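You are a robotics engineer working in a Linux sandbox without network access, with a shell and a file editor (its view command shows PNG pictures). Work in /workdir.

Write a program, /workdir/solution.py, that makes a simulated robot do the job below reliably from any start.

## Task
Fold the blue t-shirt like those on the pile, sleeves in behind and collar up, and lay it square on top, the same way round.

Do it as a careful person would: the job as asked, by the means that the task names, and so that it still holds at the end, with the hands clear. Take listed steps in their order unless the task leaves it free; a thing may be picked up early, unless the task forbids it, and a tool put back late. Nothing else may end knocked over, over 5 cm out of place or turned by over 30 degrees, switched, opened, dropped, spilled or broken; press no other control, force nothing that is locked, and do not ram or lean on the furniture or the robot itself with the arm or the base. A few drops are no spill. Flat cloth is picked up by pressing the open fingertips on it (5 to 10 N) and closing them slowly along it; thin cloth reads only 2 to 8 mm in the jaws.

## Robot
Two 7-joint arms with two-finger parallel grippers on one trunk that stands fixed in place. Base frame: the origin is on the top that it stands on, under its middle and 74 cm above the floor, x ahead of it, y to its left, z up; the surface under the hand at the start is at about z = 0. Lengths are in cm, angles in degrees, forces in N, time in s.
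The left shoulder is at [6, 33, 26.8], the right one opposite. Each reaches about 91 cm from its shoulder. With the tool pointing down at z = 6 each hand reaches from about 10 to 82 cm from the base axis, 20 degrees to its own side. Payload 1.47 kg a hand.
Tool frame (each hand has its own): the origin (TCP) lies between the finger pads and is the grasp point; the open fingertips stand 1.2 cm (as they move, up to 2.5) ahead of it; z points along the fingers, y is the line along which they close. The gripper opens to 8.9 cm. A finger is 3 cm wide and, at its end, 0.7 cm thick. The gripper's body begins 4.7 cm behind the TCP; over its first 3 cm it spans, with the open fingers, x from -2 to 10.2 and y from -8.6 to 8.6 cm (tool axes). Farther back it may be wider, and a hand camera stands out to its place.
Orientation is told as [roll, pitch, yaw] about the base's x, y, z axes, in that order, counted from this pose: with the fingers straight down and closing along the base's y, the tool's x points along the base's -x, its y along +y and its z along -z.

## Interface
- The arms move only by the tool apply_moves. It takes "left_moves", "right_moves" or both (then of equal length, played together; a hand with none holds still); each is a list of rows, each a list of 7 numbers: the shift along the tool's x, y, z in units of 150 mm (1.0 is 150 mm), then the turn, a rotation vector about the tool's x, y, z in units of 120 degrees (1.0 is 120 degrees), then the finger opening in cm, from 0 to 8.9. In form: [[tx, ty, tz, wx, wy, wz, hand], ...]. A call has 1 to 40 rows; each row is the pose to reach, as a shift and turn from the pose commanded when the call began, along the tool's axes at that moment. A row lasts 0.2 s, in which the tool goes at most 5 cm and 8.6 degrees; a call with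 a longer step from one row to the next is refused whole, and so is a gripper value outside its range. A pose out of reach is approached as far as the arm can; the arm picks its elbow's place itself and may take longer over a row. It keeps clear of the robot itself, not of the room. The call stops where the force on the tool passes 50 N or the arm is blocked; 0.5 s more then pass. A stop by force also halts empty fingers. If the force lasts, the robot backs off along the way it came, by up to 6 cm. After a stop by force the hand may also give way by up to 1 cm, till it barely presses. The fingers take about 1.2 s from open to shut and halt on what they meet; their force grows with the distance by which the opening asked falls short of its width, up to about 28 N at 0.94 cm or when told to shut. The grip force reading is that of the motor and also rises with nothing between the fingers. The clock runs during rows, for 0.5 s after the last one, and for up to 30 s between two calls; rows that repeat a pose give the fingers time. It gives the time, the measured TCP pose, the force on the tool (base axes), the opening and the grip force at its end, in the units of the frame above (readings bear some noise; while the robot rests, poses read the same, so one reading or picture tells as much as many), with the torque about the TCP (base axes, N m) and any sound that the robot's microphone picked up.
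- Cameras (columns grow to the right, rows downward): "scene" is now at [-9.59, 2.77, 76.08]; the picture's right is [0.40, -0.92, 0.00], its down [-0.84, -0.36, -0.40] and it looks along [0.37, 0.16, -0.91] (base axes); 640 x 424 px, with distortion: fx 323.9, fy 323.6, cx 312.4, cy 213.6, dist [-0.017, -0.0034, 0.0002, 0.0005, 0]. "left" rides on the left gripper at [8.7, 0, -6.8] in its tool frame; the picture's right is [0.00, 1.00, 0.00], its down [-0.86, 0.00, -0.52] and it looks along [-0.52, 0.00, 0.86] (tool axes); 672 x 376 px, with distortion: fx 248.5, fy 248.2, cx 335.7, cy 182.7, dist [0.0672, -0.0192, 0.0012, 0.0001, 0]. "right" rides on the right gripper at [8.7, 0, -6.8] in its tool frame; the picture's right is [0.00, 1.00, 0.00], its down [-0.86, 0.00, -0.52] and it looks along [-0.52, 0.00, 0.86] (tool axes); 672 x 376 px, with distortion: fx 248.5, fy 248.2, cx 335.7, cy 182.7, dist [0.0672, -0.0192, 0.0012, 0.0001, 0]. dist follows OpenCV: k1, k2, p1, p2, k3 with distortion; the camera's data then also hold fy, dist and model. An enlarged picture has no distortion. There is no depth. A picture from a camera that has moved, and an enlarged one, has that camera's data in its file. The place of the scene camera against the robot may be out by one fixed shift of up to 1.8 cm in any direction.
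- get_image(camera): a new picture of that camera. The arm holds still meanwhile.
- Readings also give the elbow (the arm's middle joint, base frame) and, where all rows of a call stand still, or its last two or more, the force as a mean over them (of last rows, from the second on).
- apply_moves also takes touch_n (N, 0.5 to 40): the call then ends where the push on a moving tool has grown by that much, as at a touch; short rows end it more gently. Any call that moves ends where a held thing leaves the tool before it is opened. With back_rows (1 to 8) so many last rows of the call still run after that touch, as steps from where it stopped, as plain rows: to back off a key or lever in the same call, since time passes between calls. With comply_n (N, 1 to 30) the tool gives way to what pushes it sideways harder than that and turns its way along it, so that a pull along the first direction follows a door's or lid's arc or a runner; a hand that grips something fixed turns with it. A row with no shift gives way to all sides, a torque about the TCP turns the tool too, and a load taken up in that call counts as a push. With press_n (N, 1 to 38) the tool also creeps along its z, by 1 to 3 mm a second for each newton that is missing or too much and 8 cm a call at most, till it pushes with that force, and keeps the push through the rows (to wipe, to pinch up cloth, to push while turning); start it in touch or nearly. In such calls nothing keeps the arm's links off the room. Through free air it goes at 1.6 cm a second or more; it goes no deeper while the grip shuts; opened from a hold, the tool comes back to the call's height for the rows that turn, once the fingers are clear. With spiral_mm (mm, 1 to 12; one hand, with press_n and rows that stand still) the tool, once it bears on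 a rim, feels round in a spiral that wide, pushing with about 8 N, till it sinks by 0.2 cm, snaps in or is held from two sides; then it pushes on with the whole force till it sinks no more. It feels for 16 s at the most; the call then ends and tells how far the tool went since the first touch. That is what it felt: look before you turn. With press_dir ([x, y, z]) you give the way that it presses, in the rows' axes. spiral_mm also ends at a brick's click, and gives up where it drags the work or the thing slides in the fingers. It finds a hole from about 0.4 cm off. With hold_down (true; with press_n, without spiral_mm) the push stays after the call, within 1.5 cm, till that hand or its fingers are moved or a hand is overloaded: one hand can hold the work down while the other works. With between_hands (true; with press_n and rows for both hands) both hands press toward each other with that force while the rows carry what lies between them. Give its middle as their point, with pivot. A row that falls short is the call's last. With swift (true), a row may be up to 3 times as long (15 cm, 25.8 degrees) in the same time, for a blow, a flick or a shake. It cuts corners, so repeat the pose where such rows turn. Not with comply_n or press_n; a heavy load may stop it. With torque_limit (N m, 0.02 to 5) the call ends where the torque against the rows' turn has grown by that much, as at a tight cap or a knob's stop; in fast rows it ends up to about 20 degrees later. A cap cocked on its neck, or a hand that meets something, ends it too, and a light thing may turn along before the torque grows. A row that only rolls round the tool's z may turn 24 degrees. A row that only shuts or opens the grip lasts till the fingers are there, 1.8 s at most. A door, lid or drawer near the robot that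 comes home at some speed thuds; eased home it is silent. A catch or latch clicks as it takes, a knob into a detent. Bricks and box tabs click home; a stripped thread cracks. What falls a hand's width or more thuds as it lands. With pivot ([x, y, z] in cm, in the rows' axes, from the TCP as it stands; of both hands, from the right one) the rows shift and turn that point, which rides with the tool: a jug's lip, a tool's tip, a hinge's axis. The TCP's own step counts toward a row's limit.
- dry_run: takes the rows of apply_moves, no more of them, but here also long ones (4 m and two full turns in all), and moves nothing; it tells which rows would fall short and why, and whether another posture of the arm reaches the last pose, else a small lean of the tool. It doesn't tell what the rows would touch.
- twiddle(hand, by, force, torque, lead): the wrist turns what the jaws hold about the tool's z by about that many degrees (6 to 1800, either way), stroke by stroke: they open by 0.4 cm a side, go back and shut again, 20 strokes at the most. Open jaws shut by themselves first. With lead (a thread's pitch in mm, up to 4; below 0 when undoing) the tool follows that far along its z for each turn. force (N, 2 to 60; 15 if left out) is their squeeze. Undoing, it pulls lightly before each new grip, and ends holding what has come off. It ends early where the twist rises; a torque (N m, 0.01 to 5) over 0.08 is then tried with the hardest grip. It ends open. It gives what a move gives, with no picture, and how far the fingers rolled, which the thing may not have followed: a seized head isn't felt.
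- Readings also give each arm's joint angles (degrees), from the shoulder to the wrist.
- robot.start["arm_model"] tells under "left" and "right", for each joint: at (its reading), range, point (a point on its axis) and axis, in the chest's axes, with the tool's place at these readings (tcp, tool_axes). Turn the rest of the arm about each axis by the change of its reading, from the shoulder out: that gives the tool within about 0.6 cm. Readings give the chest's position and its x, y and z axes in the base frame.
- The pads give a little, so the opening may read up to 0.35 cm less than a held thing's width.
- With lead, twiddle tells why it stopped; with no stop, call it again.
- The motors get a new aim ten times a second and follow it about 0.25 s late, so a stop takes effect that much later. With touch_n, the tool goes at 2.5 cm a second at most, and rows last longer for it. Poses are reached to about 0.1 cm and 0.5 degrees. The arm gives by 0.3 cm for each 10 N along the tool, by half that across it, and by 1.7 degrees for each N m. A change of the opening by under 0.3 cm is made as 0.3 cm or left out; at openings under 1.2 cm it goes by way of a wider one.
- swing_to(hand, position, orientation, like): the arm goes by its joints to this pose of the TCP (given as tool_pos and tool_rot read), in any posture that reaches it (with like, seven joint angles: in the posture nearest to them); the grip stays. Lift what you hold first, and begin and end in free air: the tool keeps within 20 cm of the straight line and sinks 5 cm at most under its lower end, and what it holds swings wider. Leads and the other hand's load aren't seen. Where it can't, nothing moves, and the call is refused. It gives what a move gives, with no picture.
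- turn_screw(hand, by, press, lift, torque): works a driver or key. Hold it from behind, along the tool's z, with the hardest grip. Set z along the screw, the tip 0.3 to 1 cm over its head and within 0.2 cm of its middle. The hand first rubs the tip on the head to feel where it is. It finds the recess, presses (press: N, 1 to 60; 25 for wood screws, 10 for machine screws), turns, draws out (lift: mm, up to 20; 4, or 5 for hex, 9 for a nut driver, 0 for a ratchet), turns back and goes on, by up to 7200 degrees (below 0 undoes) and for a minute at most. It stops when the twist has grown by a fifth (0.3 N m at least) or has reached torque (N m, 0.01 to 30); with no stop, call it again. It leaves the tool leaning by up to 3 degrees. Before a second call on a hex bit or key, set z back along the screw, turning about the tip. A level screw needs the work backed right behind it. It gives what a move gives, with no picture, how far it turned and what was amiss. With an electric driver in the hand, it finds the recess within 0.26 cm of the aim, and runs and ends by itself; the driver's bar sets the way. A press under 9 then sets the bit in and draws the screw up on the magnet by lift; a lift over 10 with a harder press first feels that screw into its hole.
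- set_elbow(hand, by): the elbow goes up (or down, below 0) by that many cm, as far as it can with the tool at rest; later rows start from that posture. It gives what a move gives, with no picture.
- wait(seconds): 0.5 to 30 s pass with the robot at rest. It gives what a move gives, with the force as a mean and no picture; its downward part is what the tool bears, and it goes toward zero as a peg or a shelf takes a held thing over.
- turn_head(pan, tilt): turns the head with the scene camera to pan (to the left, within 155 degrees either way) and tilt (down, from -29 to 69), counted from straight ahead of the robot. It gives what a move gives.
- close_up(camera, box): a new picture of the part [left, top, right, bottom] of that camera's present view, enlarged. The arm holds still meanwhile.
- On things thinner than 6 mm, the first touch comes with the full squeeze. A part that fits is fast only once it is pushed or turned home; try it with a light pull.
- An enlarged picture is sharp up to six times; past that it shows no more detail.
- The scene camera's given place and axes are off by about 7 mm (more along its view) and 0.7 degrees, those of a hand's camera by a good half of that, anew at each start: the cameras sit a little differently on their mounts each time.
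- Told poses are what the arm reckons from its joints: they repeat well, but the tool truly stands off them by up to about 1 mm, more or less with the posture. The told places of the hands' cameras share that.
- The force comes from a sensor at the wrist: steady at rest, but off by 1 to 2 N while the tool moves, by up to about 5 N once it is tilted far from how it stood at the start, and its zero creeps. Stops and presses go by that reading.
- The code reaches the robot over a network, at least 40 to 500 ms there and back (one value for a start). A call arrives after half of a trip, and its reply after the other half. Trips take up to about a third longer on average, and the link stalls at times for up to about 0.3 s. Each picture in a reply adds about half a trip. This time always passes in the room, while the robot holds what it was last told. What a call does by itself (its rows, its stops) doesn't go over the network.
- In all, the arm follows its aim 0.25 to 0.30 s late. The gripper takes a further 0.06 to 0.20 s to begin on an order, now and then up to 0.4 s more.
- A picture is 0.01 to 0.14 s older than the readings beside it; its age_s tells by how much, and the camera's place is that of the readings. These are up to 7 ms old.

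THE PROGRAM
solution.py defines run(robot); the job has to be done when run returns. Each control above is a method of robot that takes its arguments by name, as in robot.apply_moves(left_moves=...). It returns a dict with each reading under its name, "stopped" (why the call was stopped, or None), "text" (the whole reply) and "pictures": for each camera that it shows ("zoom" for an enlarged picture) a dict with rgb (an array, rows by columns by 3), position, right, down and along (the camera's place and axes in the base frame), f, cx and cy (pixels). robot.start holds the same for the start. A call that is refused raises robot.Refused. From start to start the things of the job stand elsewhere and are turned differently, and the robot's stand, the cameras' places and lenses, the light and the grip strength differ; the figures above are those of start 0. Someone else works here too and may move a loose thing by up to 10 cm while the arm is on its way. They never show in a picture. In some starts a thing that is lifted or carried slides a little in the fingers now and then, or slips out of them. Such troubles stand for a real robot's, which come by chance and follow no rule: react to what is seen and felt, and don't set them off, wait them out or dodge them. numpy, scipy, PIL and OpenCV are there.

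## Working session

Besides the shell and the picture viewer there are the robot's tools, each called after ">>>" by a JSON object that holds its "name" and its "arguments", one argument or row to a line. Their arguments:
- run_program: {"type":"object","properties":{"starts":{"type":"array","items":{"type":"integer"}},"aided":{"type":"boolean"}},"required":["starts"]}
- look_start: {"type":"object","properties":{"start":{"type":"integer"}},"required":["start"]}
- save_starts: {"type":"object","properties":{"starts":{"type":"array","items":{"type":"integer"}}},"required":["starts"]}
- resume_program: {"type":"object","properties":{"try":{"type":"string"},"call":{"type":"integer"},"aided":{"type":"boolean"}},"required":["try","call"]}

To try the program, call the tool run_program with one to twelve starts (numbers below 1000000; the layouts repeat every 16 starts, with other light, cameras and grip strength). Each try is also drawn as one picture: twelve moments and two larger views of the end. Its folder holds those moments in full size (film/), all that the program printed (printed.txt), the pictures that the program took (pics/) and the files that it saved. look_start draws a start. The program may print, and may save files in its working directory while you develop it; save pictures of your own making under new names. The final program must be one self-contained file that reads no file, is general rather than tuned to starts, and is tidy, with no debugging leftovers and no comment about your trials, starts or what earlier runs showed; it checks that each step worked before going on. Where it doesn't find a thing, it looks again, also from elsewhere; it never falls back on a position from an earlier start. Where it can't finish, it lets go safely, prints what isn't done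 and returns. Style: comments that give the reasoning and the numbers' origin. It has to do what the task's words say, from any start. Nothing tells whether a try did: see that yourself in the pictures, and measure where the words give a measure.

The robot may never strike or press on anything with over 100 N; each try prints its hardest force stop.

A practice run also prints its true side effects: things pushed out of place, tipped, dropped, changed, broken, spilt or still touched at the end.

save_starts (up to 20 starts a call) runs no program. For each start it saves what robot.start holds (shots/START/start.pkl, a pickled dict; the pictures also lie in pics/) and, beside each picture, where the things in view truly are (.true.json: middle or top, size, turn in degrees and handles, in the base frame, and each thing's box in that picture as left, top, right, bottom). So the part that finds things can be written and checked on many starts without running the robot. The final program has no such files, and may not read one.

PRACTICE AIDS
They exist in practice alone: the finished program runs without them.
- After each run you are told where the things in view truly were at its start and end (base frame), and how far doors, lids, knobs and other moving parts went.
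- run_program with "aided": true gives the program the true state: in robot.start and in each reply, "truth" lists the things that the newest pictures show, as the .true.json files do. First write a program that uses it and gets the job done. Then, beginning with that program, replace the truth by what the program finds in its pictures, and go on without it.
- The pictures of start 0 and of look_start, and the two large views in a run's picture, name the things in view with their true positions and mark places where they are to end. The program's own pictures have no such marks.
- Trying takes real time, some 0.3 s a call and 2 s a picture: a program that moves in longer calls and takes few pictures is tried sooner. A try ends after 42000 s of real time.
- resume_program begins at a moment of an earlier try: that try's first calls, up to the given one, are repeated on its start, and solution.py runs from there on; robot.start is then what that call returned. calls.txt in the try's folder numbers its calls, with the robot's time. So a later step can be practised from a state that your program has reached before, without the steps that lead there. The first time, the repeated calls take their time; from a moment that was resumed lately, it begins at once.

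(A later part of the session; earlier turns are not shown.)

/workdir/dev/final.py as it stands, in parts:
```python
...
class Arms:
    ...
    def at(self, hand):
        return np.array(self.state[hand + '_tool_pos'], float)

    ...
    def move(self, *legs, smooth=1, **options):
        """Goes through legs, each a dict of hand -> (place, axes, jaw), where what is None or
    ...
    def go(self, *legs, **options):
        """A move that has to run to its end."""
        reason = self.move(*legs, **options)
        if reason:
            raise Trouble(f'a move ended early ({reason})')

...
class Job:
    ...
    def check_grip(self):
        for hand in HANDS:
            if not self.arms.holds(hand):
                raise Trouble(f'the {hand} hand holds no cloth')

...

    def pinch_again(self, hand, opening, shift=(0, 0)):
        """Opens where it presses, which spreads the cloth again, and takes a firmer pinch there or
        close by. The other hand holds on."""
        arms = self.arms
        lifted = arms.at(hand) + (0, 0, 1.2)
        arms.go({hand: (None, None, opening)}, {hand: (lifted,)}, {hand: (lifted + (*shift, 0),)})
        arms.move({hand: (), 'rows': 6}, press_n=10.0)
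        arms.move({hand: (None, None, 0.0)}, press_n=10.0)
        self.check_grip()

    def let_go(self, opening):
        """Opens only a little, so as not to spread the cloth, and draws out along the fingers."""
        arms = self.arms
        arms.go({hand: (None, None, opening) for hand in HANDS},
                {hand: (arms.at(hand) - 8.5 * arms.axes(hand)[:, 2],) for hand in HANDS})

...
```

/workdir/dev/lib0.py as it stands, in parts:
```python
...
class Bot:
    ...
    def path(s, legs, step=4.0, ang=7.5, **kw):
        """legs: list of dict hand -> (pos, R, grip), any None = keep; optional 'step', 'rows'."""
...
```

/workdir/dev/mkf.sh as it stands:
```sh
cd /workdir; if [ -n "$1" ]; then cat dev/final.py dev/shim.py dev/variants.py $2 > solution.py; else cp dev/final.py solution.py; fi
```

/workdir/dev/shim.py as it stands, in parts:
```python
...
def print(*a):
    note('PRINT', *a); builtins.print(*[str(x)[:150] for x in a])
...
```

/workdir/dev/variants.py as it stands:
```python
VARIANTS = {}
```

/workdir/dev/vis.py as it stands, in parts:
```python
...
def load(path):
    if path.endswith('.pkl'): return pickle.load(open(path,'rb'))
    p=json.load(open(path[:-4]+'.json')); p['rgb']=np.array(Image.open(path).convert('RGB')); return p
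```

View /tmp/m.png

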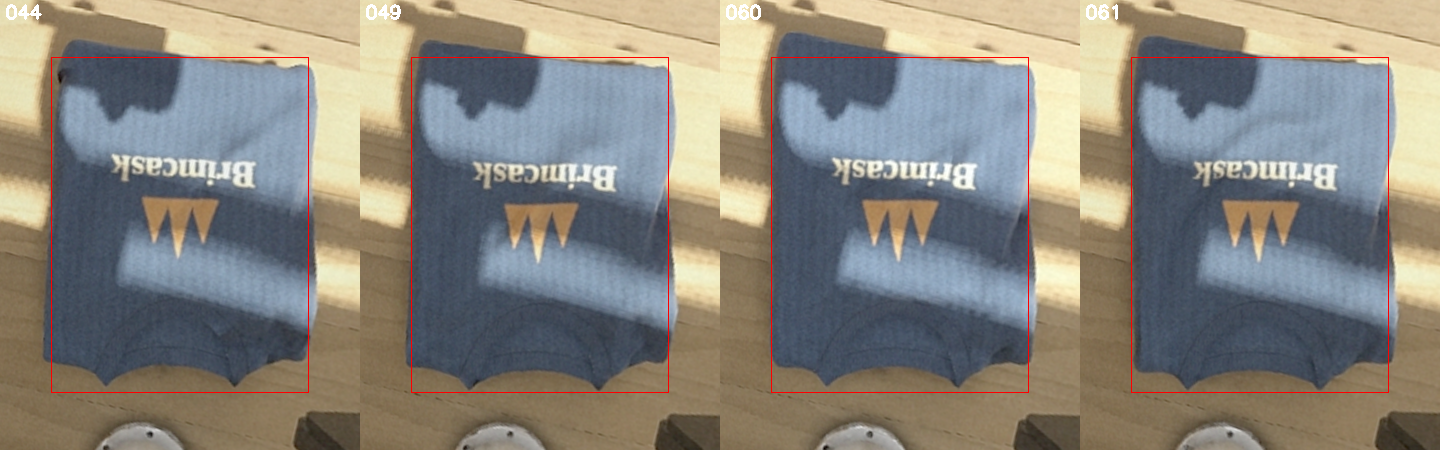

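```bash
cd /workdir && ls shots | head -30; for s in $(ls shots | head -6); do python3 - <<E
import json,glob
f=sorted(glob.glob('shots/$s/**/*scene*.true.json',recursive=True))[0]
j=json.load(open(f))
for t in (j if isinstance(j,list) else j.get('things',j)):
    if 'fold' in str(t.get('name','')) or 'pile' in str(t.get('name','')): print('$s',{k:v for k,v in t.items() if k!='box'})
E
done; cat dev/em.py
```

```text
0
1
10
11
12
13
14
15
2
3
4
5
6
7
8
9
12 {'name': 'folded blue t-shirt', 'centre': [32.7, 61.2, 2.9], 'size': [28.6, 37.2, 2.0], 'yaw': 100.0, 'tilt': 0, 'foot_top_z': [2.0, 3.9]}
12 {'name': 'folded blue t-shirt', 'centre': [31.3, 59.7, 0.9], 'size': [28.6, 37.2, 2.0], 'yaw': 97.0, 'tilt': 0, 'foot_top_z': [-0.4, 2.2]}
"""em.py RUN [starts]: packet edges in the pile's true frame, camera bias taken out by the bare pile's picture"""
import sys, glob, re; sys.path.insert(0,'/workdir/dev')
from vis import *
from ev import frame_view
from scipy import ndimage
def mask_of(im):
    c=cv2.GaussianBlur(((im/255.)**(1/.7)*255).astype('f4'),(0,0),1); b=(c[...,2]-c[...,0])/(c[...,2]+c[...,0]+20)
    m=cv2.morphologyEx((b>0.03).astype('u1'),cv2.MORPH_OPEN,np.ones((3,3)))
    l,n=ndimage.label(m); return ndimage.binary_fill_holes(l==np.bincount(l.ravel())[1:].argmax()+1)
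def raw_view(p,fr,z,s=9,U=25,Vv=20):
    us=U-(np.arange(2*U*s)+.5)/s; vs=Vv-(np.arange(2*Vv*s)+.5)/s
    u,v=np.meshgrid(us,vs,indexing='ij'); a=np.radians(fr[2])
    P=np.stack([fr[0]+u*np.cos(a)-v*np.sin(a), fr[1]+u*np.sin(a)+v*np.cos(a), np.full_like(u,z)],-1)
    x,y=project(p,P); im=cv2.remap(p['rgb'],x.astype('f4'),y.astype('f4'),cv2.INTER_CUBIC)
    return (255*(im/255.)**0.7).astype('u1'),u,v
def edges(p,fr,z):
    im,u,v=raw_view(p,fr,z); m=mask_of(im); u,v=u[m],v[m]
    f=lambda a,b,c,fn:fn(a[np.abs(b-c)<1])
    return np.array([f(v,u,c,np.max) for c in(-12,0,13)]+[f(v,u,c,np.min) for c in(-12,0,13)]+[f(u,v,c,np.max) for c in(10,0,-10)]+[u[v>2].min(),u[v<-2].min()])
if __name__=='__main__':
    run=sys.argv[1]; B=[];Pk=[];ims=[];CC=[]
    ds=[f'runs/{run}_start{s}' for s in sys.argv[2:]] or sorted(glob.glob(f'runs/{run}_start*'),key=lambda d:int(d.split('start')[1]))
    rows=[]
    for d in ds:
        try: l=[l for l in open(d+'/log.txt') if l.startswith('placed [')][0]
        except Exception: continue
        m=re.search(r'\(\[([-\d.]+), ([-\d.]+)\], ([-\d.]+)\)',l); fr=[float(m[1]),float(m[2]),float(m[3])-90]
        me=[float(x) for x in re.findall(r'-?[\d.]+',l[:l.index(']')])]
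        ps=[(f,load(f)) for f in sorted(glob.glob(d+'/pics/*_left.png'))]
        z=[f for f in sorted(glob.glob(d+'/pics/*_zoom.png')) if load(f)['position'][0]>15][0]; zp=load(z)
        same=[p for f,p in ps if np.linalg.norm(np.subtract(p['position'],zp['position']))<4 and f<z]
        b=edges(same[0],fr,3.2); rows.append((d,fr,me,b,zp,same[0])); B.append(b)
    B=np.array(B); mb=np.median(B,0); np.set_printoptions(precision=1,suppress=True,linewidth=200,floatmode='fixed')
    print('      left n/m/f | right n/m/f | far l/m/r | neck l/r\nbare',mb)
    for d,fr,me,b,zp,bp in rows:
        dv=np.median((b-mb)[:6]); du=np.median((b-mb)[6:]); a=np.radians(fr[2]); c,s=np.cos(a),np.sin(a)
        f2=[fr[0]+du*c-dv*s,fr[1]+du*s+dv*c,fr[2]]; e=edges(zp,f2,5.5); Pk.append(e)
        dm=np.subtract(me,fr); t=eval([l for l in open(d+'/log.txt') if l.startswith('true')][0][5:]); C=np.array(t['corners'])[:,:2]-fr[:2]; C=np.c_[C@(c,s),C@(-s,c)]; CC.append(C.ravel())
        print(d.split('start')[1],e,'corners FR FL NL NR',C.ravel(),'top',t['top_z'])
        im=frame_view(zp,f2,5.5); cv2.putText(im,d.split('start')[1],(5,18),0,.6,(255,255,255),2); ims.append(im)
    print('mean',np.mean(Pk,0),'\nsd  ',np.std(Pk,0))
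    print('corners',np.mean(CC,0),np.std(CC,0))
    if len(ims)%4: ims.append(frame_view(bp,f2,3.2))
    while len(ims)%4: ims.append(ims[0]*0)
    Image.fromarray(np.vstack([np.hstack(ims[i:i+4]) for i in range(0,len(ims),4)])).save('/tmp/m.png')
```

```bash
cd /workdir && python3 - <<'E'
s=open('dev/final.py').read()
old=s[s.index("    def pinch_again("):s.index("    def let_go(")]
new='''    def pinch_again(self, hand, opening, shift=None):
        """Opens where it presses, which spreads the cloth again, and takes a firmer pinch there or
        close by. The other hand holds on."""
        arms = self.arms
        arms.go({hand: (None, None, opening)})
        if shift is not None:
            lifted = arms.at(hand) + (0, 0, 1.2)    # just clear of four plies
            arms.go({hand: (lifted,)}, {hand: (lifted + (*shift, 0),)})
        arms.move({hand: (), 'rows': 6}, press_n=10.0)
        arms.move({hand: (None, None, 0.0)}, press_n=10.0)
        self.check_grip()

'''
open('dev/final.py','w').write(s.replace(old,new))
E
sh dev/mkf.sh; python3 -c "import ast;ast.parse(open('solution.py').read())"; awk 'length>120' solution.py | wc -l; timeout 500 python3 dev/replay.py 1 runs/038_start109 | tail -5; rm -f log.txt; md5sum solution.py; cp dev/final.py dev/final_062.py
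```

```text
0
[] sim 134
771f8edae91cdbe89f53a87e5886ccc0  solution.py
```

>>> {"name": "run_program", "arguments": {
  "starts": [188,189,190,191,192,193,194,195,196,197,198,199]
}}

```text
start 188: the program ran to its end; ended at 175 s after 75 calls; force stops 0; side effects: none; picture: runs/062_start188/film.png
truly, at the start (base frame, cm): blue t-shirt middle [33.2, 7.9, 0.8], its own corners (two of the hem, then the upper outer ends) [[51.7, -10.5, 1.6], [45.7, 25.0, 1.6], [16.0, 32.7, 0.3], [25.9, -7.0, 0.9]], the middle of its top edge [15.5, 1.2, 0.6], 55% lying open
truly, at the end (base frame, cm): blue t-shirt middle [34.2, 61.1, 5.0], its own corners (two of the hem, then the upper outer ends) [[25.7, 53.5, 5.5], [20.9, 63.5, 4.3], [27.0, 55.4, 4.0], [27.6, 64.5, 4.8]], the middle of its top edge [16.0, 57.4, 4.1], 30% lying open
The shirt lies folded on the pile.

start 189: the program ran to its end; ended at 167 s after 78 calls; force stops 0; side effects: none; picture: runs/062_start189/film.png
truly, at the start (base frame, cm): blue t-shirt middle [29.2, -1.8, 0.8], its own corners (two of the hem, then the upper outer ends) [[45.9, -22.0, 1.6], [43.3, 14.0, 1.6], [14.4, 24.5, 0.3], [20.5, -16.0, 0.9]], the middle of its top edge [10.9, -6.9, 0.6], 55% lying open
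truly, at the end (base frame, cm): blue t-shirt middle [38.6, 53.0, 5.0], its own corners (two of the hem, then the upper outer ends) [[26.7, 44.2, 4.2], [28.6, 51.3, 4.5], [31.1, 44.3, 4.0], [32.0, 55.4, 5.2]], the middle of its top edge [19.6, 52.3, 4.1], 29% lying open; folded blue t-shirt middle [36.1, 53.0, 2.9], turned 98.0 degrees; folded blue t-shirt middle [34.8, 51.9, 0.9], turned 96.0 degrees
The shirt lies folded on the pile.

start 190: the program ran to its end; ended at 167 s after 77 calls; force stops 0; side effects: none; picture: runs/062_start190/film.png
truly, at the start (base frame, cm): blue t-shirt middle [31.8, 17.0, 0.8], its own corners (two of the hem, then the upper outer ends) [[48.0, -3.5, 1.6], [46.3, 32.5, 1.6], [17.7, 43.7, 0.3], [22.8, 3.0, 0.9]], the middle of its top edge [13.4, 12.4, 0.6], 55% lying open
truly, at the end (base frame, cm): blue t-shirt middle [29.3, 70.9, 5.1], its own corners (two of the hem, then the upper outer ends) [[25.9, 56.3, 6.1], [19.0, 68.8, 4.5], [24.7, 63.4, 4.0], [23.4, 72.3, 4.9]], the middle of its top edge [12.1, 63.5, 4.1], 30% lying open
The shirt lies folded on the pile.

start 191: the program ran to its end; ended at 166 s after 76 calls; force stops 0; side effects: none; picture: runs/062_start191/film.png
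truly, at the start (base frame, cm): blue t-shirt middle [35.0, 10.7, 0.8], its own corners (two of the hem, then the upper outer ends) [[51.3, -9.7, 1.6], [49.4, 26.2, 1.6], [20.8, 37.3, 0.3], [26.0, -3.3, 0.9]], the middle of its top edge [16.7, 6.1, 0.6], 55% lying open
truly, at the end (base frame, cm): blue t-shirt middle [38.2, 67.0, 5.0], its own corners (two of the hem, then the upper outer ends) [[28.9, 60.8, 5.9], [28.7, 69.3, 4.4], [29.6, 61.5, 4.0], [32.7, 71.9, 4.8]], the middle of its top edge [19.3, 70.4, 4.1], 30% lying open
The shirt lies folded on the pile.

start 192: the program ran to its end; ended at 206 s after 93 calls; force stops 0; side effects: none; picture: runs/062_start192/film.png
truly, at the start (base frame, cm): blue t-shirt middle [29.4, 14.8, 0.8], its own corners (two of the hem, then the upper outer ends) [[41.3, -8.5, 1.6], [46.5, 27.2, 1.6], [20.6, 43.6, 0.3], [17.8, 2.8, 0.9]], the middle of its top edge [10.5, 13.8, 0.6], 55% lying open
truly, at the end (base frame, cm): blue t-shirt middle [28.4, 74.8, 5.0], its own corners (two of the hem, then the upper outer ends) [[13.4, 72.2, 4.1], [19.4, 80.1, 4.5], [19.6, 71.9, 4.0], [25.5, 79.9, 5.6]], the middle of its top edge [10.2, 79.4, 4.1], 30% lying open
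The shirt lies folded on the pile.

start 193: the program ran to its end; ended at 222 s after 91 calls; force stops 0; side effects: none; picture: runs/062_start193/film.png
truly, at the start (base frame, cm): blue t-shirt middle [27.6, -5.7, 0.8], its own corners (two of the hem, then the upper outer ends) [[46.4, -23.9, 1.6], [39.9, 11.5, 1.6], [10.1, 18.8, 0.3], [20.5, -20.8, 0.9]], the middle of its top edge [10.0, -12.7, 0.6], 55% lying open
truly, at the end (base frame, cm): blue t-shirt middle [21.2, 57.7, 5.0], its own corners (two of the hem, then the upper outer ends) [[8.1, 52.5, 4.4], [9.4, 59.9, 4.4], [11.3, 51.9, 4.0], [16.2, 62.7, 4.9]], the middle of its top edge [3.0, 60.3, 4.1], 29% lying open
The shirt lies folded on the pile.

start 194: the program ran to its end; ended at 199 s after 94 calls; force stops 0; side effects: none; picture: runs/062_start194/film.png
truly, at the start (base frame, cm): blue t-shirt middle [31.8, 4.5, 0.8], its own corners (two of the hem, then the upper outer ends) [[49.5, -14.8, 1.6], [45.1, 21.0, 1.6], [15.7, 30.0, 0.3], [23.8, -10.1, 0.9]], the middle of its top edge [13.8, -1.4, 0.6], 55% lying open; folded blue t-shirt middle [23.0, 59.2, 2.9], turned 85.0 degrees; folded blue t-shirt middle [21.3, 59.6, 0.9], turned 83.0 degrees
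truly, at the end (base frame, cm): blue t-shirt middle [26.5, 58.5, 5.2], its own corners (two of the hem, then the upper outer ends) [[16.4, 51.5, 5.9], [15.3, 62.0, 4.3], [19.4, 54.1, 4.0], [26.7, 49.5, 5.2]], the middle of its top edge [8.1, 59.9, 4.1], 29% lying open
The shirt lies folded on the pile.

start 195: the program ran to its end; ended at 163 s after 74 calls; force stops 0; side effects: none; picture: runs/062_start195/film.png
truly, at the start (base frame, cm): blue t-shirt middle [30.1, -3.5, 0.8], its own corners (two of the hem, then the upper outer ends) [[51.4, -18.8, 1.6], [39.8, 15.4, 1.6], [9.2, 18.2, 0.3], [25.3, -19.4, 0.9]], the middle of its top edge [13.7, -13.0, 0.6], 55% lying open
truly, at the end (base frame, cm): blue t-shirt middle [37.5, 55.4, 5.0], its own corners (two of the hem, then the upper outer ends) [[24.7, 51.0, 4.1], [25.9, 59.2, 4.4], [28.4, 51.1, 4.0], [31.8, 60.4, 4.9]], the middle of its top edge [19.0, 55.4, 4.1], 30% lying open; folded blue t-shirt middle [36.5, 55.4, 2.9], turned 86.0 degrees
The shirt lies folded on the pile.

start 196: the program ran to its end; ended at 175 s after 74 calls; force stops 0; side effects: none; picture: runs/062_start196/film.png
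truly, at the start (base frame, cm): blue t-shirt middle [33.6, 11.6, 0.8], its own corners (two of the hem, then the upper outer ends) [[52.2, -6.9, 1.6], [46.1, 28.6, 1.6], [16.4, 36.3, 0.3], [26.3, -3.4, 0.9]], the middle of its top edge [15.9, 4.8, 0.6], 55% lying open; folded blue t-shirt middle [31.3, 64.1, 2.9], turned 95.0 degrees; folded blue t-shirt middle [29.8, 63.0, 0.9], turned 93.0 degrees
truly, at the end (base frame, cm): blue t-shirt middle [31.8, 64.5, 5.0], its own corners (two of the hem, then the upper outer ends) [[21.5, 57.0, 5.4], [20.2, 66.7, 4.4], [23.1, 58.2, 4.0], [26.0, 68.4, 4.9]], the middle of its top edge [13.4, 62.8, 4.1], 30% lying open
The shirt lies folded on the pile.

start 197: the program ran to its end; ended at 161 s after 75 calls; force stops 0; side effects: none; picture: runs/062_start197/film.png
truly, at the start (base frame, cm): blue t-shirt middle [33.3, 12.5, 0.8], its own corners (two of the hem, then the upper outer ends) [[50.9, -6.9, 1.6], [46.6, 28.9, 1.6], [17.4, 38.1, 0.3], [25.2, -2.1, 0.9]], the middle of its top edge [15.3, 6.6, 0.6], 55% lying open; folded blue t-shirt middle [31.6, 62.3, 2.9], turned 85.0 degrees
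truly, at the end (base frame, cm): blue t-shirt middle [34.9, 61.4, 5.0], its own corners (two of the hem, then the upper outer ends) [[21.2, 54.9, 5.1], [26.5, 62.8, 4.4], [27.0, 56.2, 4.0], [32.7, 53.0, 5.4]], the middle of its top edge [15.4, 63.6, 4.1], 31% lying open
The shirt lies folded on the pile.

start 198: the program ran to its end; ended at 168 s after 77 calls; force stops 0; side effects: none; picture: runs/062_start198/film.png
truly, at the start (base frame, cm): blue t-shirt middle [35.1, 8.6, 0.8], its own corners (two of the hem, then the upper outer ends) [[53.8, -9.8, 1.6], [47.5, 25.7, 1.6], [17.8, 33.2, 0.3], [27.9, -6.5, 0.9]], the middle of its top edge [17.5, 1.7, 0.6], 55% lying open; folded blue t-shirt middle [38.4, 62.0, 2.9], turned 94.0 degrees; folded blue t-shirt middle [36.9, 61.2, 0.9], turned 91.0 degrees
truly, at the end (base frame, cm): blue t-shirt middle [40.5, 63.4, 4.9], its own corners (two of the hem, then the upper outer ends) [[29.3, 57.5, 4.9], [30.4, 65.0, 4.4], [36.1, 58.3, 4.1], [32.0, 65.4, 5.4]], the middle of its top edge [21.7, 62.1, 4.1], 31% lying open
Not done: the shirt is not folded neatly: it sticks out over the pile by 2.3 cm.

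start 199: the program ran to its end; ended at 212 s after 90 calls; force stops 0; side effects: none; picture: runs/062_start199/film.png
truly, at the start (base frame, cm): blue t-shirt middle [32.0, 0.4, 0.8], its own corners (two of the hem, then the upper outer ends) [[50.0, -18.6, 1.6], [45.0, 17.1, 1.6], [15.6, 25.6, 0.3], [24.3, -14.4, 0.9]], the middle of its top edge [14.2, -5.9, 0.6], 55% lying open
truly, at the end (base frame, cm): blue t-shirt middle [31.1, 58.1, 5.1], its own corners (two of the hem, then the upper outer ends) [[17.5, 56.1, 4.3], [20.4, 62.5, 4.8], [22.2, 54.0, 4.0], [26.2, 64.2, 5.0]], the middle of its top edge [12.8, 62.2, 4.1], 30% lying open
The shirt lies folded on the pile.
```

```bash
cd /workdir && rm -f /tmp/m.png /tmp/e.png; python3 dev/eu.py 062 | cut -c1-150
```

```text
      left n/m/f | right n/m/f | far l/m/r | neck l/r
188 [ 14.4  14.5  13.6 -14.4 -14.1 -14.4  18.4  17.8  18.1 -18.4 -18.1] LxW 36.3 x 28.4 over 0.2 short 0.8 | end 36.2 x 28.5
189 [ 13.7  13.3  12.8 -14.3 -13.9 -14.5  19.7  18.6  18.1 -17.5 -17.3] LxW 36.2 x 27.5 over 1.1 short 1.5 | end 36.2 x 27.3
190 [ 14.3  14.3  13.8 -14.3 -14.6 -14.4  19.5  18.1  17.2 -18.3 -18.1] LxW 36.4 x 28.6 over 0.9 short 1.4 | end 36.0 x 28.3
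191 [ 13.8  13.8  13.6 -13.9 -13.9 -14.2  19.2  18.5  18.2 -17.6 -17.9] LxW 36.4 x 27.8 over 0.6 short 1.0 | end 36.6 x 27.8
192 [ 14.6  14.3  14.4 -13.7 -13.5 -13.8  17.7  17.4  16.9 -18.5 -17.8] LxW 35.5 x 28.1 over 0.3 short 1.7 | end 35.4 x 28.0
193 [ 16.6  16.8  16.3 -12.1 -10.9 -10.9  17.8  17.8  18.6 -18.5 -18.1] LxW 36.4 x 27.9 over 2.5 short 3.4 | end 36.2 x 27.9
194 [ 13.6  14.1  13.6 -14.2 -13.7 -14.4  19.2  17.9  17.2 -16.9 -16.4] LxW 34.8 x 27.9 over 0.6 short 2.2 | end 34.5 x 27.6
195 [ 14.1  14.1  13.6 -14.8 -14.2 -14.3  17.9  17.2  17.4 -18.8 -18.3] LxW 36.1 x 28.3 over 0.5 short 1.4 | end 36.2 x 28.3
196 [ 14.8  14.3  13.1 -14.3 -14.3 -14.7  18.3  17.5  17.2 -18.9 -18.7] LxW 36.5 x 28.5 over 0.5 short 1.4 | end 36.5 x 28.6
197 [ 14.3  13.9  14.3 -14.5 -14.1 -14.4  19.8  19.1  18.3 -18.1 -17.9] LxW 37.1 x 28.5 over 1.2 short 0.7 | end 37.1 x 28.4
198 [ 14.9  15.1  14.5 -13.6 -13.7 -14.1  20.5  19.2  18.5 -16.6 -17.5] LxW 36.4 x 28.6 over 1.9 short 2.0 | end 36.2 x 28.7
199 [ 13.8  13.9  13.7 -14.3 -13.7 -13.8  18.3  17.9  17.7 -18.8 -18.5] LxW 36.6 x 27.8 over 0.2 short 0.9 | end 36.5 x 27.9
mean [ 14.4  14.4  13.9 -14.0 -13.7 -14.0  18.9  18.1  17.8 -18.1 -17.9] 
sd   [0.8 0.8 0.8 0.7 0.9 1.0 0.9 0.6 0.6 0.7 0.6] 
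bare [ 14.1  13.8  13.5 -14.3 -14.1 -13.2  17.6  17.7  17.3 -17.3 -17.2]
```

View /tmp/m.png

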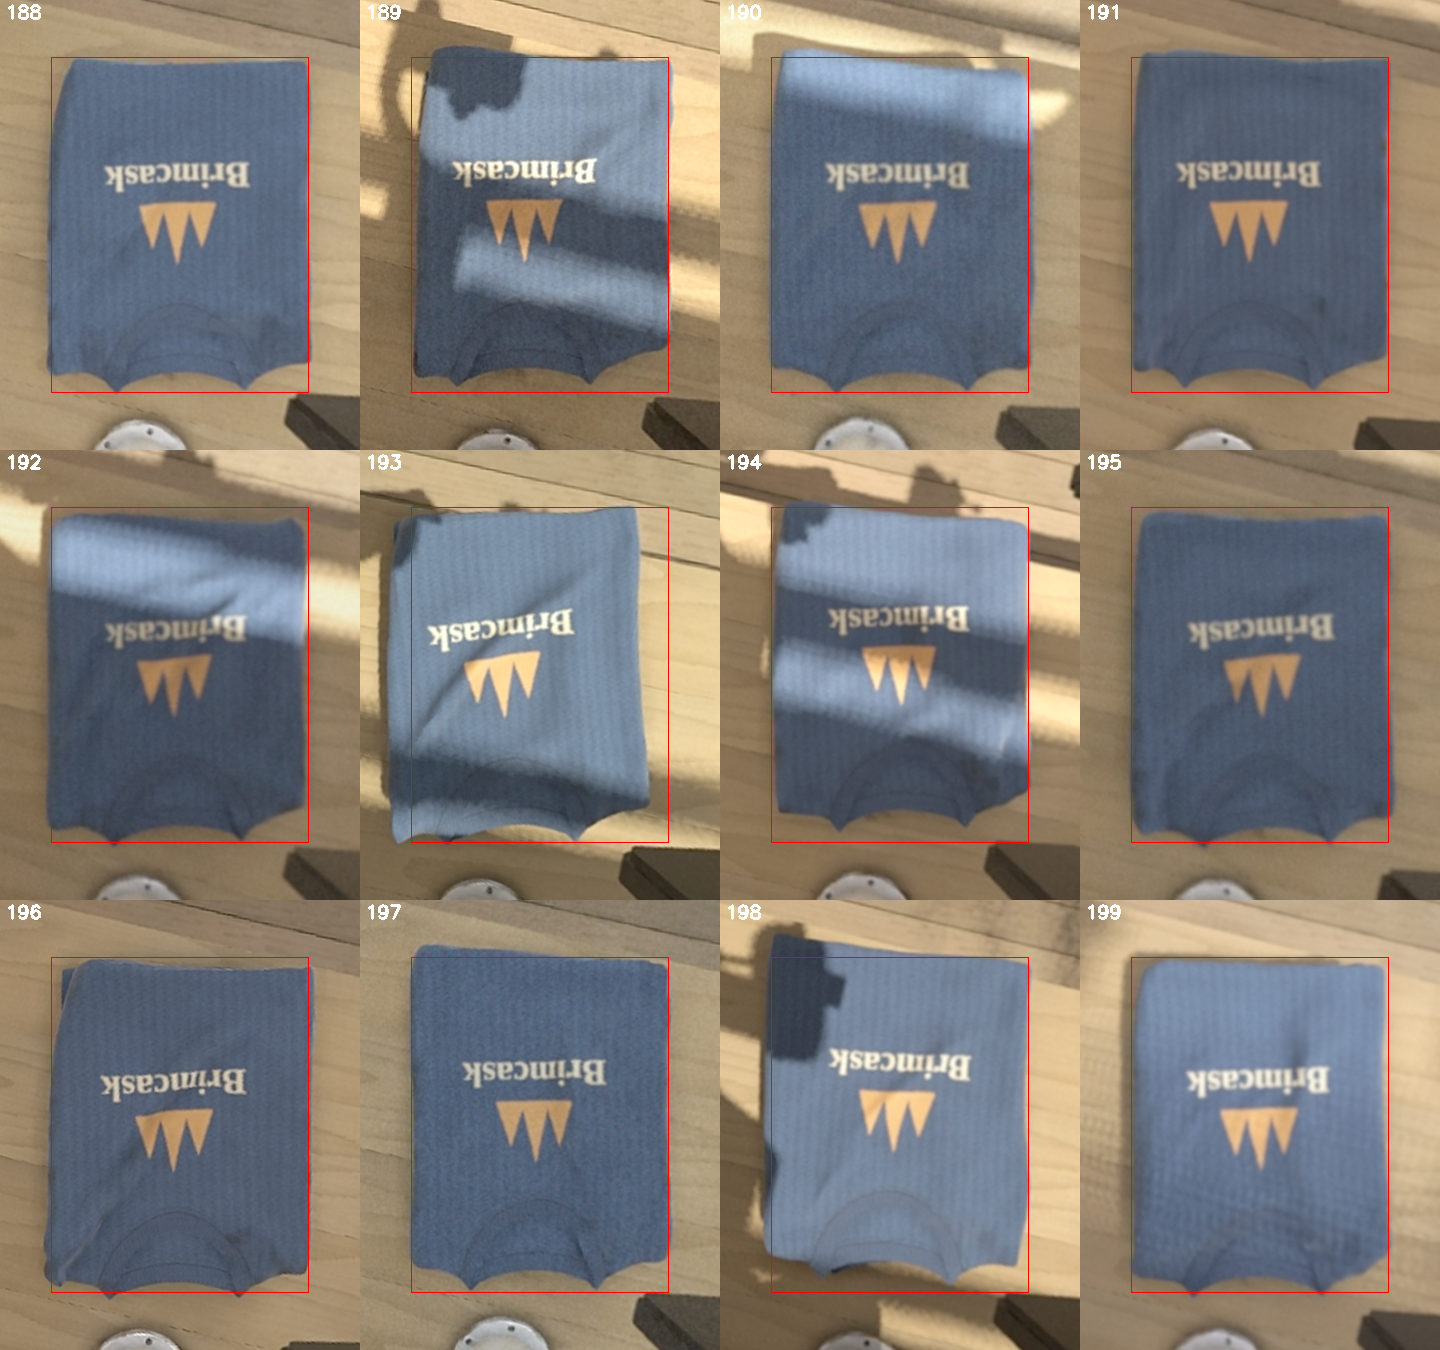

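```bash
cd /workdir && ls runs/062_start193/film runs/062_start198/pics; python3 - <<'E'
from PIL import Image
import glob
for s in (193,198):
    print(Image.open(f'runs/062_start{s}/film.png').size)
E
cat runs/062_start193/calls.txt | cut -c1-110 | sed -n 1,100p
```

```text
runs/062_start193/film:
00_0s.png
01_13s.png
02_31s.png
03_47s.png
04_62s.png
05_82s.png
06_109s.png
07_134s.png
08_143s.png
09_163s.png
10_195s.png
11_222s.png

runs/062_start198/pics:
000_left.json
000_left.png
000_right.json
000_right.png
000_scene.json
000_scene.png
006_scene.json
006_scene.png
007_left.json
007_left.png
008_right.json
008_right.png
010_scene.json
010_scene.png
019_scene.json
019_scene.png
020_left.json
020_left.png
021_right.json
021_right.png
023_scene.json
023_scene.png
033_scene.json
033_scene.png
038_scene.json
038_scene.png
039_left.json
039_left.png
040_right.json
040_right.png
042_left.json
042_left.png
054_left.json
054_left.png
056_left.json
056_left.png
060_scene.json
060_scene.png
061_left.json
061_left.png
062_right.json
062_right.png
066_scene.json
066_scene.png
075_scene.json
075_scene.png
085_left.json
085_left.png
095_left.json
095_left.png
(1280, 1000)
(1280, 1000)
1 1.3 s turn_head
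2 7.0 s swing_to
3 12.7 s swing_to
4 13.0 s get_image
5 13.5 s get_image
6 14.0 s get_image
7 16.7 s apply_moves
8 17.0 s get_image
9 18.5 s apply_moves
10 20.6 s apply_moves
11 23.0 s apply_moves
12 31.3 s apply_moves
13 33.4 s apply_moves
14 35.5 s apply_moves
15 35.9 s get_image
16 36.4 s get_image
17 37.0 s get_image
18 40.5 s apply_moves
19 40.9 s get_image
20 42.3 s apply_moves
21 44.4 s apply_moves
22 47.3 s apply_moves
23 54.2 s apply_moves
24 57.5 s wait
25 62.0 s apply_moves
26 62.3 s get_image
27 66.4 s apply_moves
28 68.9 s apply_moves
29 72.3 s apply_moves
30 72.7 s get_image
31 73.2 s get_image
32 73.7 s get_image
33 76.7 s swing_to
34 77.0 s get_image
35 82.3 s swing_to
36 83.6 s apply_moves
37 87.8 s apply_moves
38 91.0 s apply_moves
39 92.1 s apply_moves
40 93.8 s apply_moves
41 97.6 s swing_to
42 97.9 s get_image
43 103.4 s swing_to
44 105.0 s apply_moves
45 109.0 s apply_moves
46 112.8 s apply_moves
47 114.0 s apply_moves
48 115.7 s apply_moves
49 121.0 s swing_to
50 121.2 s get_image
51 126.2 s swing_to
52 126.6 s get_image
53 132.5 s apply_moves
54 133.9 s swing_to
55 134.3 s get_image
56 134.8 s get_image
57 135.3 s get_image
58 139.7 s apply_moves
59 142.2 s apply_moves
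60 142.6 s get_image
61 144.1 s apply_moves
62 146.2 s apply_moves
63 152.1 s apply_moves
64 152.4 s get_image
65 159.1 s apply_moves
66 162.8 s apply_moves
67 165.5 s apply_moves
68 169.6 s apply_moves
69 170.9 s swing_to
70 174.9 s apply_moves
71 177.5 s swing_to
72 179.1 s swing_to
73 179.4 s get_image
74 183.4 s swing_to
75 184.7 s apply_moves
76 188.8 s apply_moves
77 192.6 s apply_moves
78 193.7 s apply_moves
79 195.3 s apply_moves
80 199.6 s swing_to
81 199.9 s get_image
82 202.9 s swing_to
83 204.2 s apply_moves
84 208.4 s apply_moves
85 211.4 s apply_moves
86 212.4 s apply_moves
87 214.1 s apply_moves
88 217.0 s swing_to
89 217.3 s get_image
90 220.2 s apply_moves
91 222.1 s swing_to
```

View /workdir/runs/062_start198/film.png

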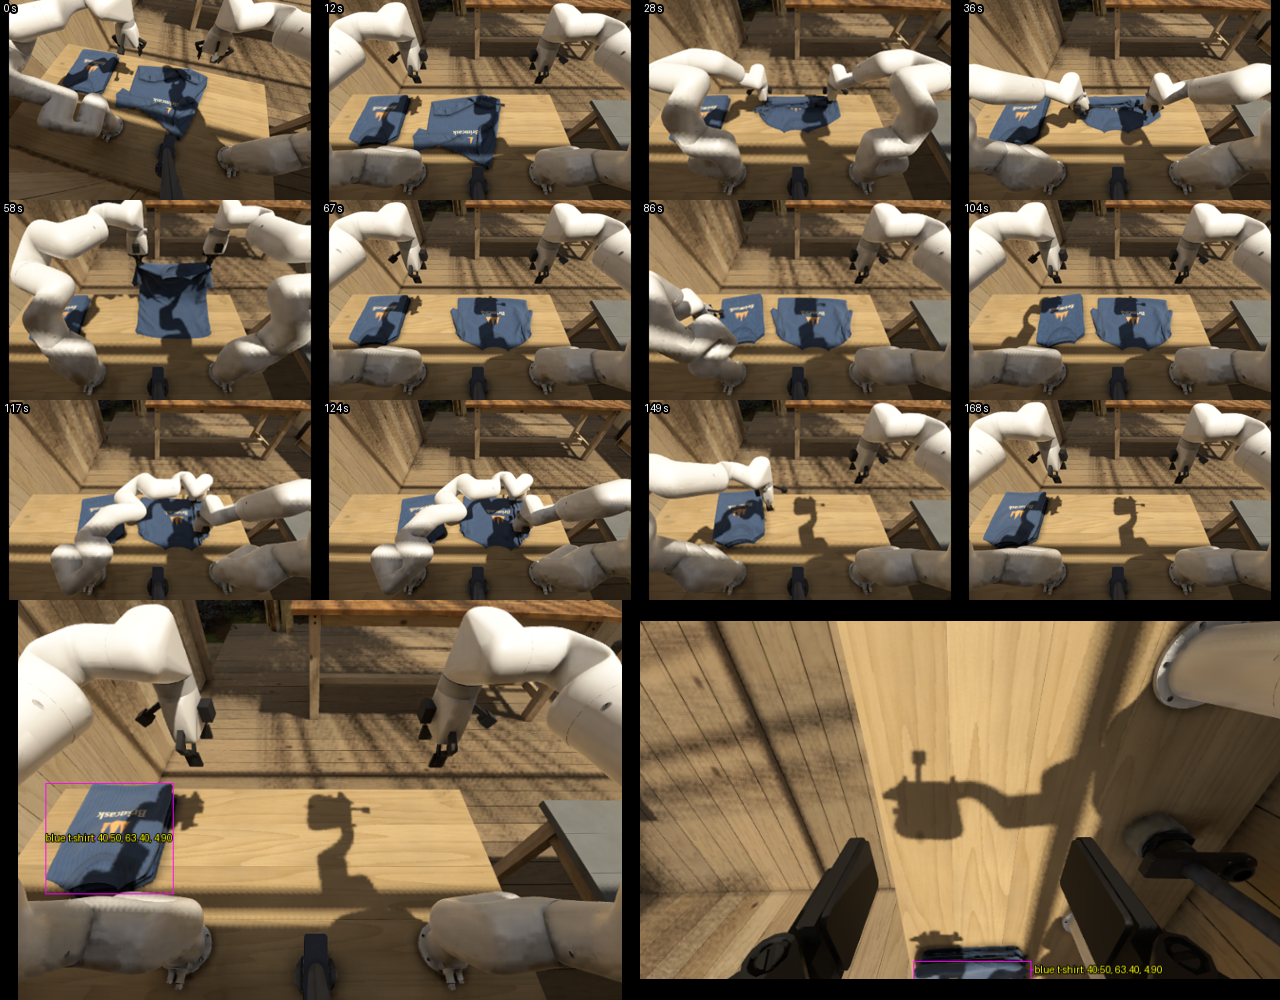

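```bash
cd /workdir && for s in 188 189 190 191 192 193 194 195 196 197 198 199; do echo -n "$s: "; awk '{printf "%s", ($4=="apply_moves"?"m":($4=="get_image"?"I":($4=="swing_to"?"s":($4=="wait"?"w":"h"))))}' runs/062_start$s/calls.txt; echo; done; cat > /tmp/c2.py <<'E'
import sys, glob; sys.path.insert(0,'/workdir/dev')
from vis import *
rows=[]
for s in sys.argv[2:]:
    d=f'runs/{sys.argv[1]}_start{s}'
    last=sorted(glob.glob(d+'/pics/*_scene.png'))[-1]
    ps=[(f,load(f)) for f in sorted(glob.glob(d+'/pics/*_left.png')) if '/000_' not in f]
    hi=[(f,p) for f,p in ps if p['position'][2]>48]
    pk=[p for f,p in hi if f>last][0]
    bare=[p for f,p in hi if f<last and np.dot(p['right'],pk['right'])>.9][-1]
    r=load(sorted(glob.glob(d+'/pics/*_right.png'))[-1])
    g=lambda p:(255*(p['rgb'][:,90:590]/255.)**.7).astype('u1')
    print(s,np.round(bare['position'],1),np.round(pk['position'],1))
    rows.append(np.hstack([g(bare),g(pk),g(r)]))
Image.fromarray(np.vstack(rows)).save('/tmp/m.png')
E
rm -f /tmp/m.png; python3 /tmp/c2.py 062 193 194 198
```

```text
188: hssIIImImmmmmmIIImImmmmwmImmmIIIsIsmmmmmsIsImsIIImmImmmImmmmsmssIsmmmmmsIms
189: hssIIImImmmmmmIIImImmmmwmImmmIIIsIsmmmmmsIsImsIIImmImmmmmmmImmmmmssIsmmmmmsIms
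190: hssIIImImmmmmmIIImImmmmwmImmmIIIsIsIsmmmmmsIsImsIIImmImmmImmmmsmssIsmmmmmsIms
191: hssIIImImmmmmmIIImImmmmwmImmmIIIsIsIsmmmmmsIsImsIIImmImmmImmmmmssIsmmmmmsIms
192: hssIIImImmmmmmIIImImmmmwmImmmIIIsIsIsmmmmmsIsmmmmmsIsImsIIImmImmmImmmmsmssIsmmmmmsIsmmmmmsIms
193: hssIIImImmmmmmIIImImmmmwmImmmIIIsIsmmmmmsIsmmmmmsIsImsIIImmImmmImmmmsmssIsmmmmmsIsmmmmmsIms
194: hssIIImImmmmmmIIImImmmmwmImmmIIIsIsmmmmmsIsmmmmmsIsImsIIImmImmmmmmImmmmsmssIsmmmmmsIsmmmmmsIms
195: hssIIImImmmmmmIIImImmmmwmImmmIIIsIsmmmmmsIsImsIIImmImmmImmmmmssIsmmmmmsIms
196: hssIIImImmmmmmIIImImmmmwmImmmIIIsIsmmmmmsIsImsIIImmImmmImmmmmssIsmmmmmsIms
197: hssIIImImmmmmmIIImImmmmwmImmmIIIsIsmmmmmsIsImsIIImmImmmImmmmsmssIsmmmmmsIms
198: hssIIImImmmmmmIIImImmmmwmImmmIIIsIsmmmmmsIsImsIIImmImmmmmmImmmmmssIsmmmmmsIms
199: hssIIImImmmmmmIIImImmmmwmImmmIIIsIsmmmmmsIsmmmmmsIsImsIIImmImmmImmmmmssIsmmmmmsIsmmmmmsIms
193 [41.5 40.5 53.3] [42.5 40.9 53.2]
194 [41.6 40.4 52.9] [42.8 40.7 52.9]
198 [41.4 40.5 53.2] [42.8 41.2 53.3]
```

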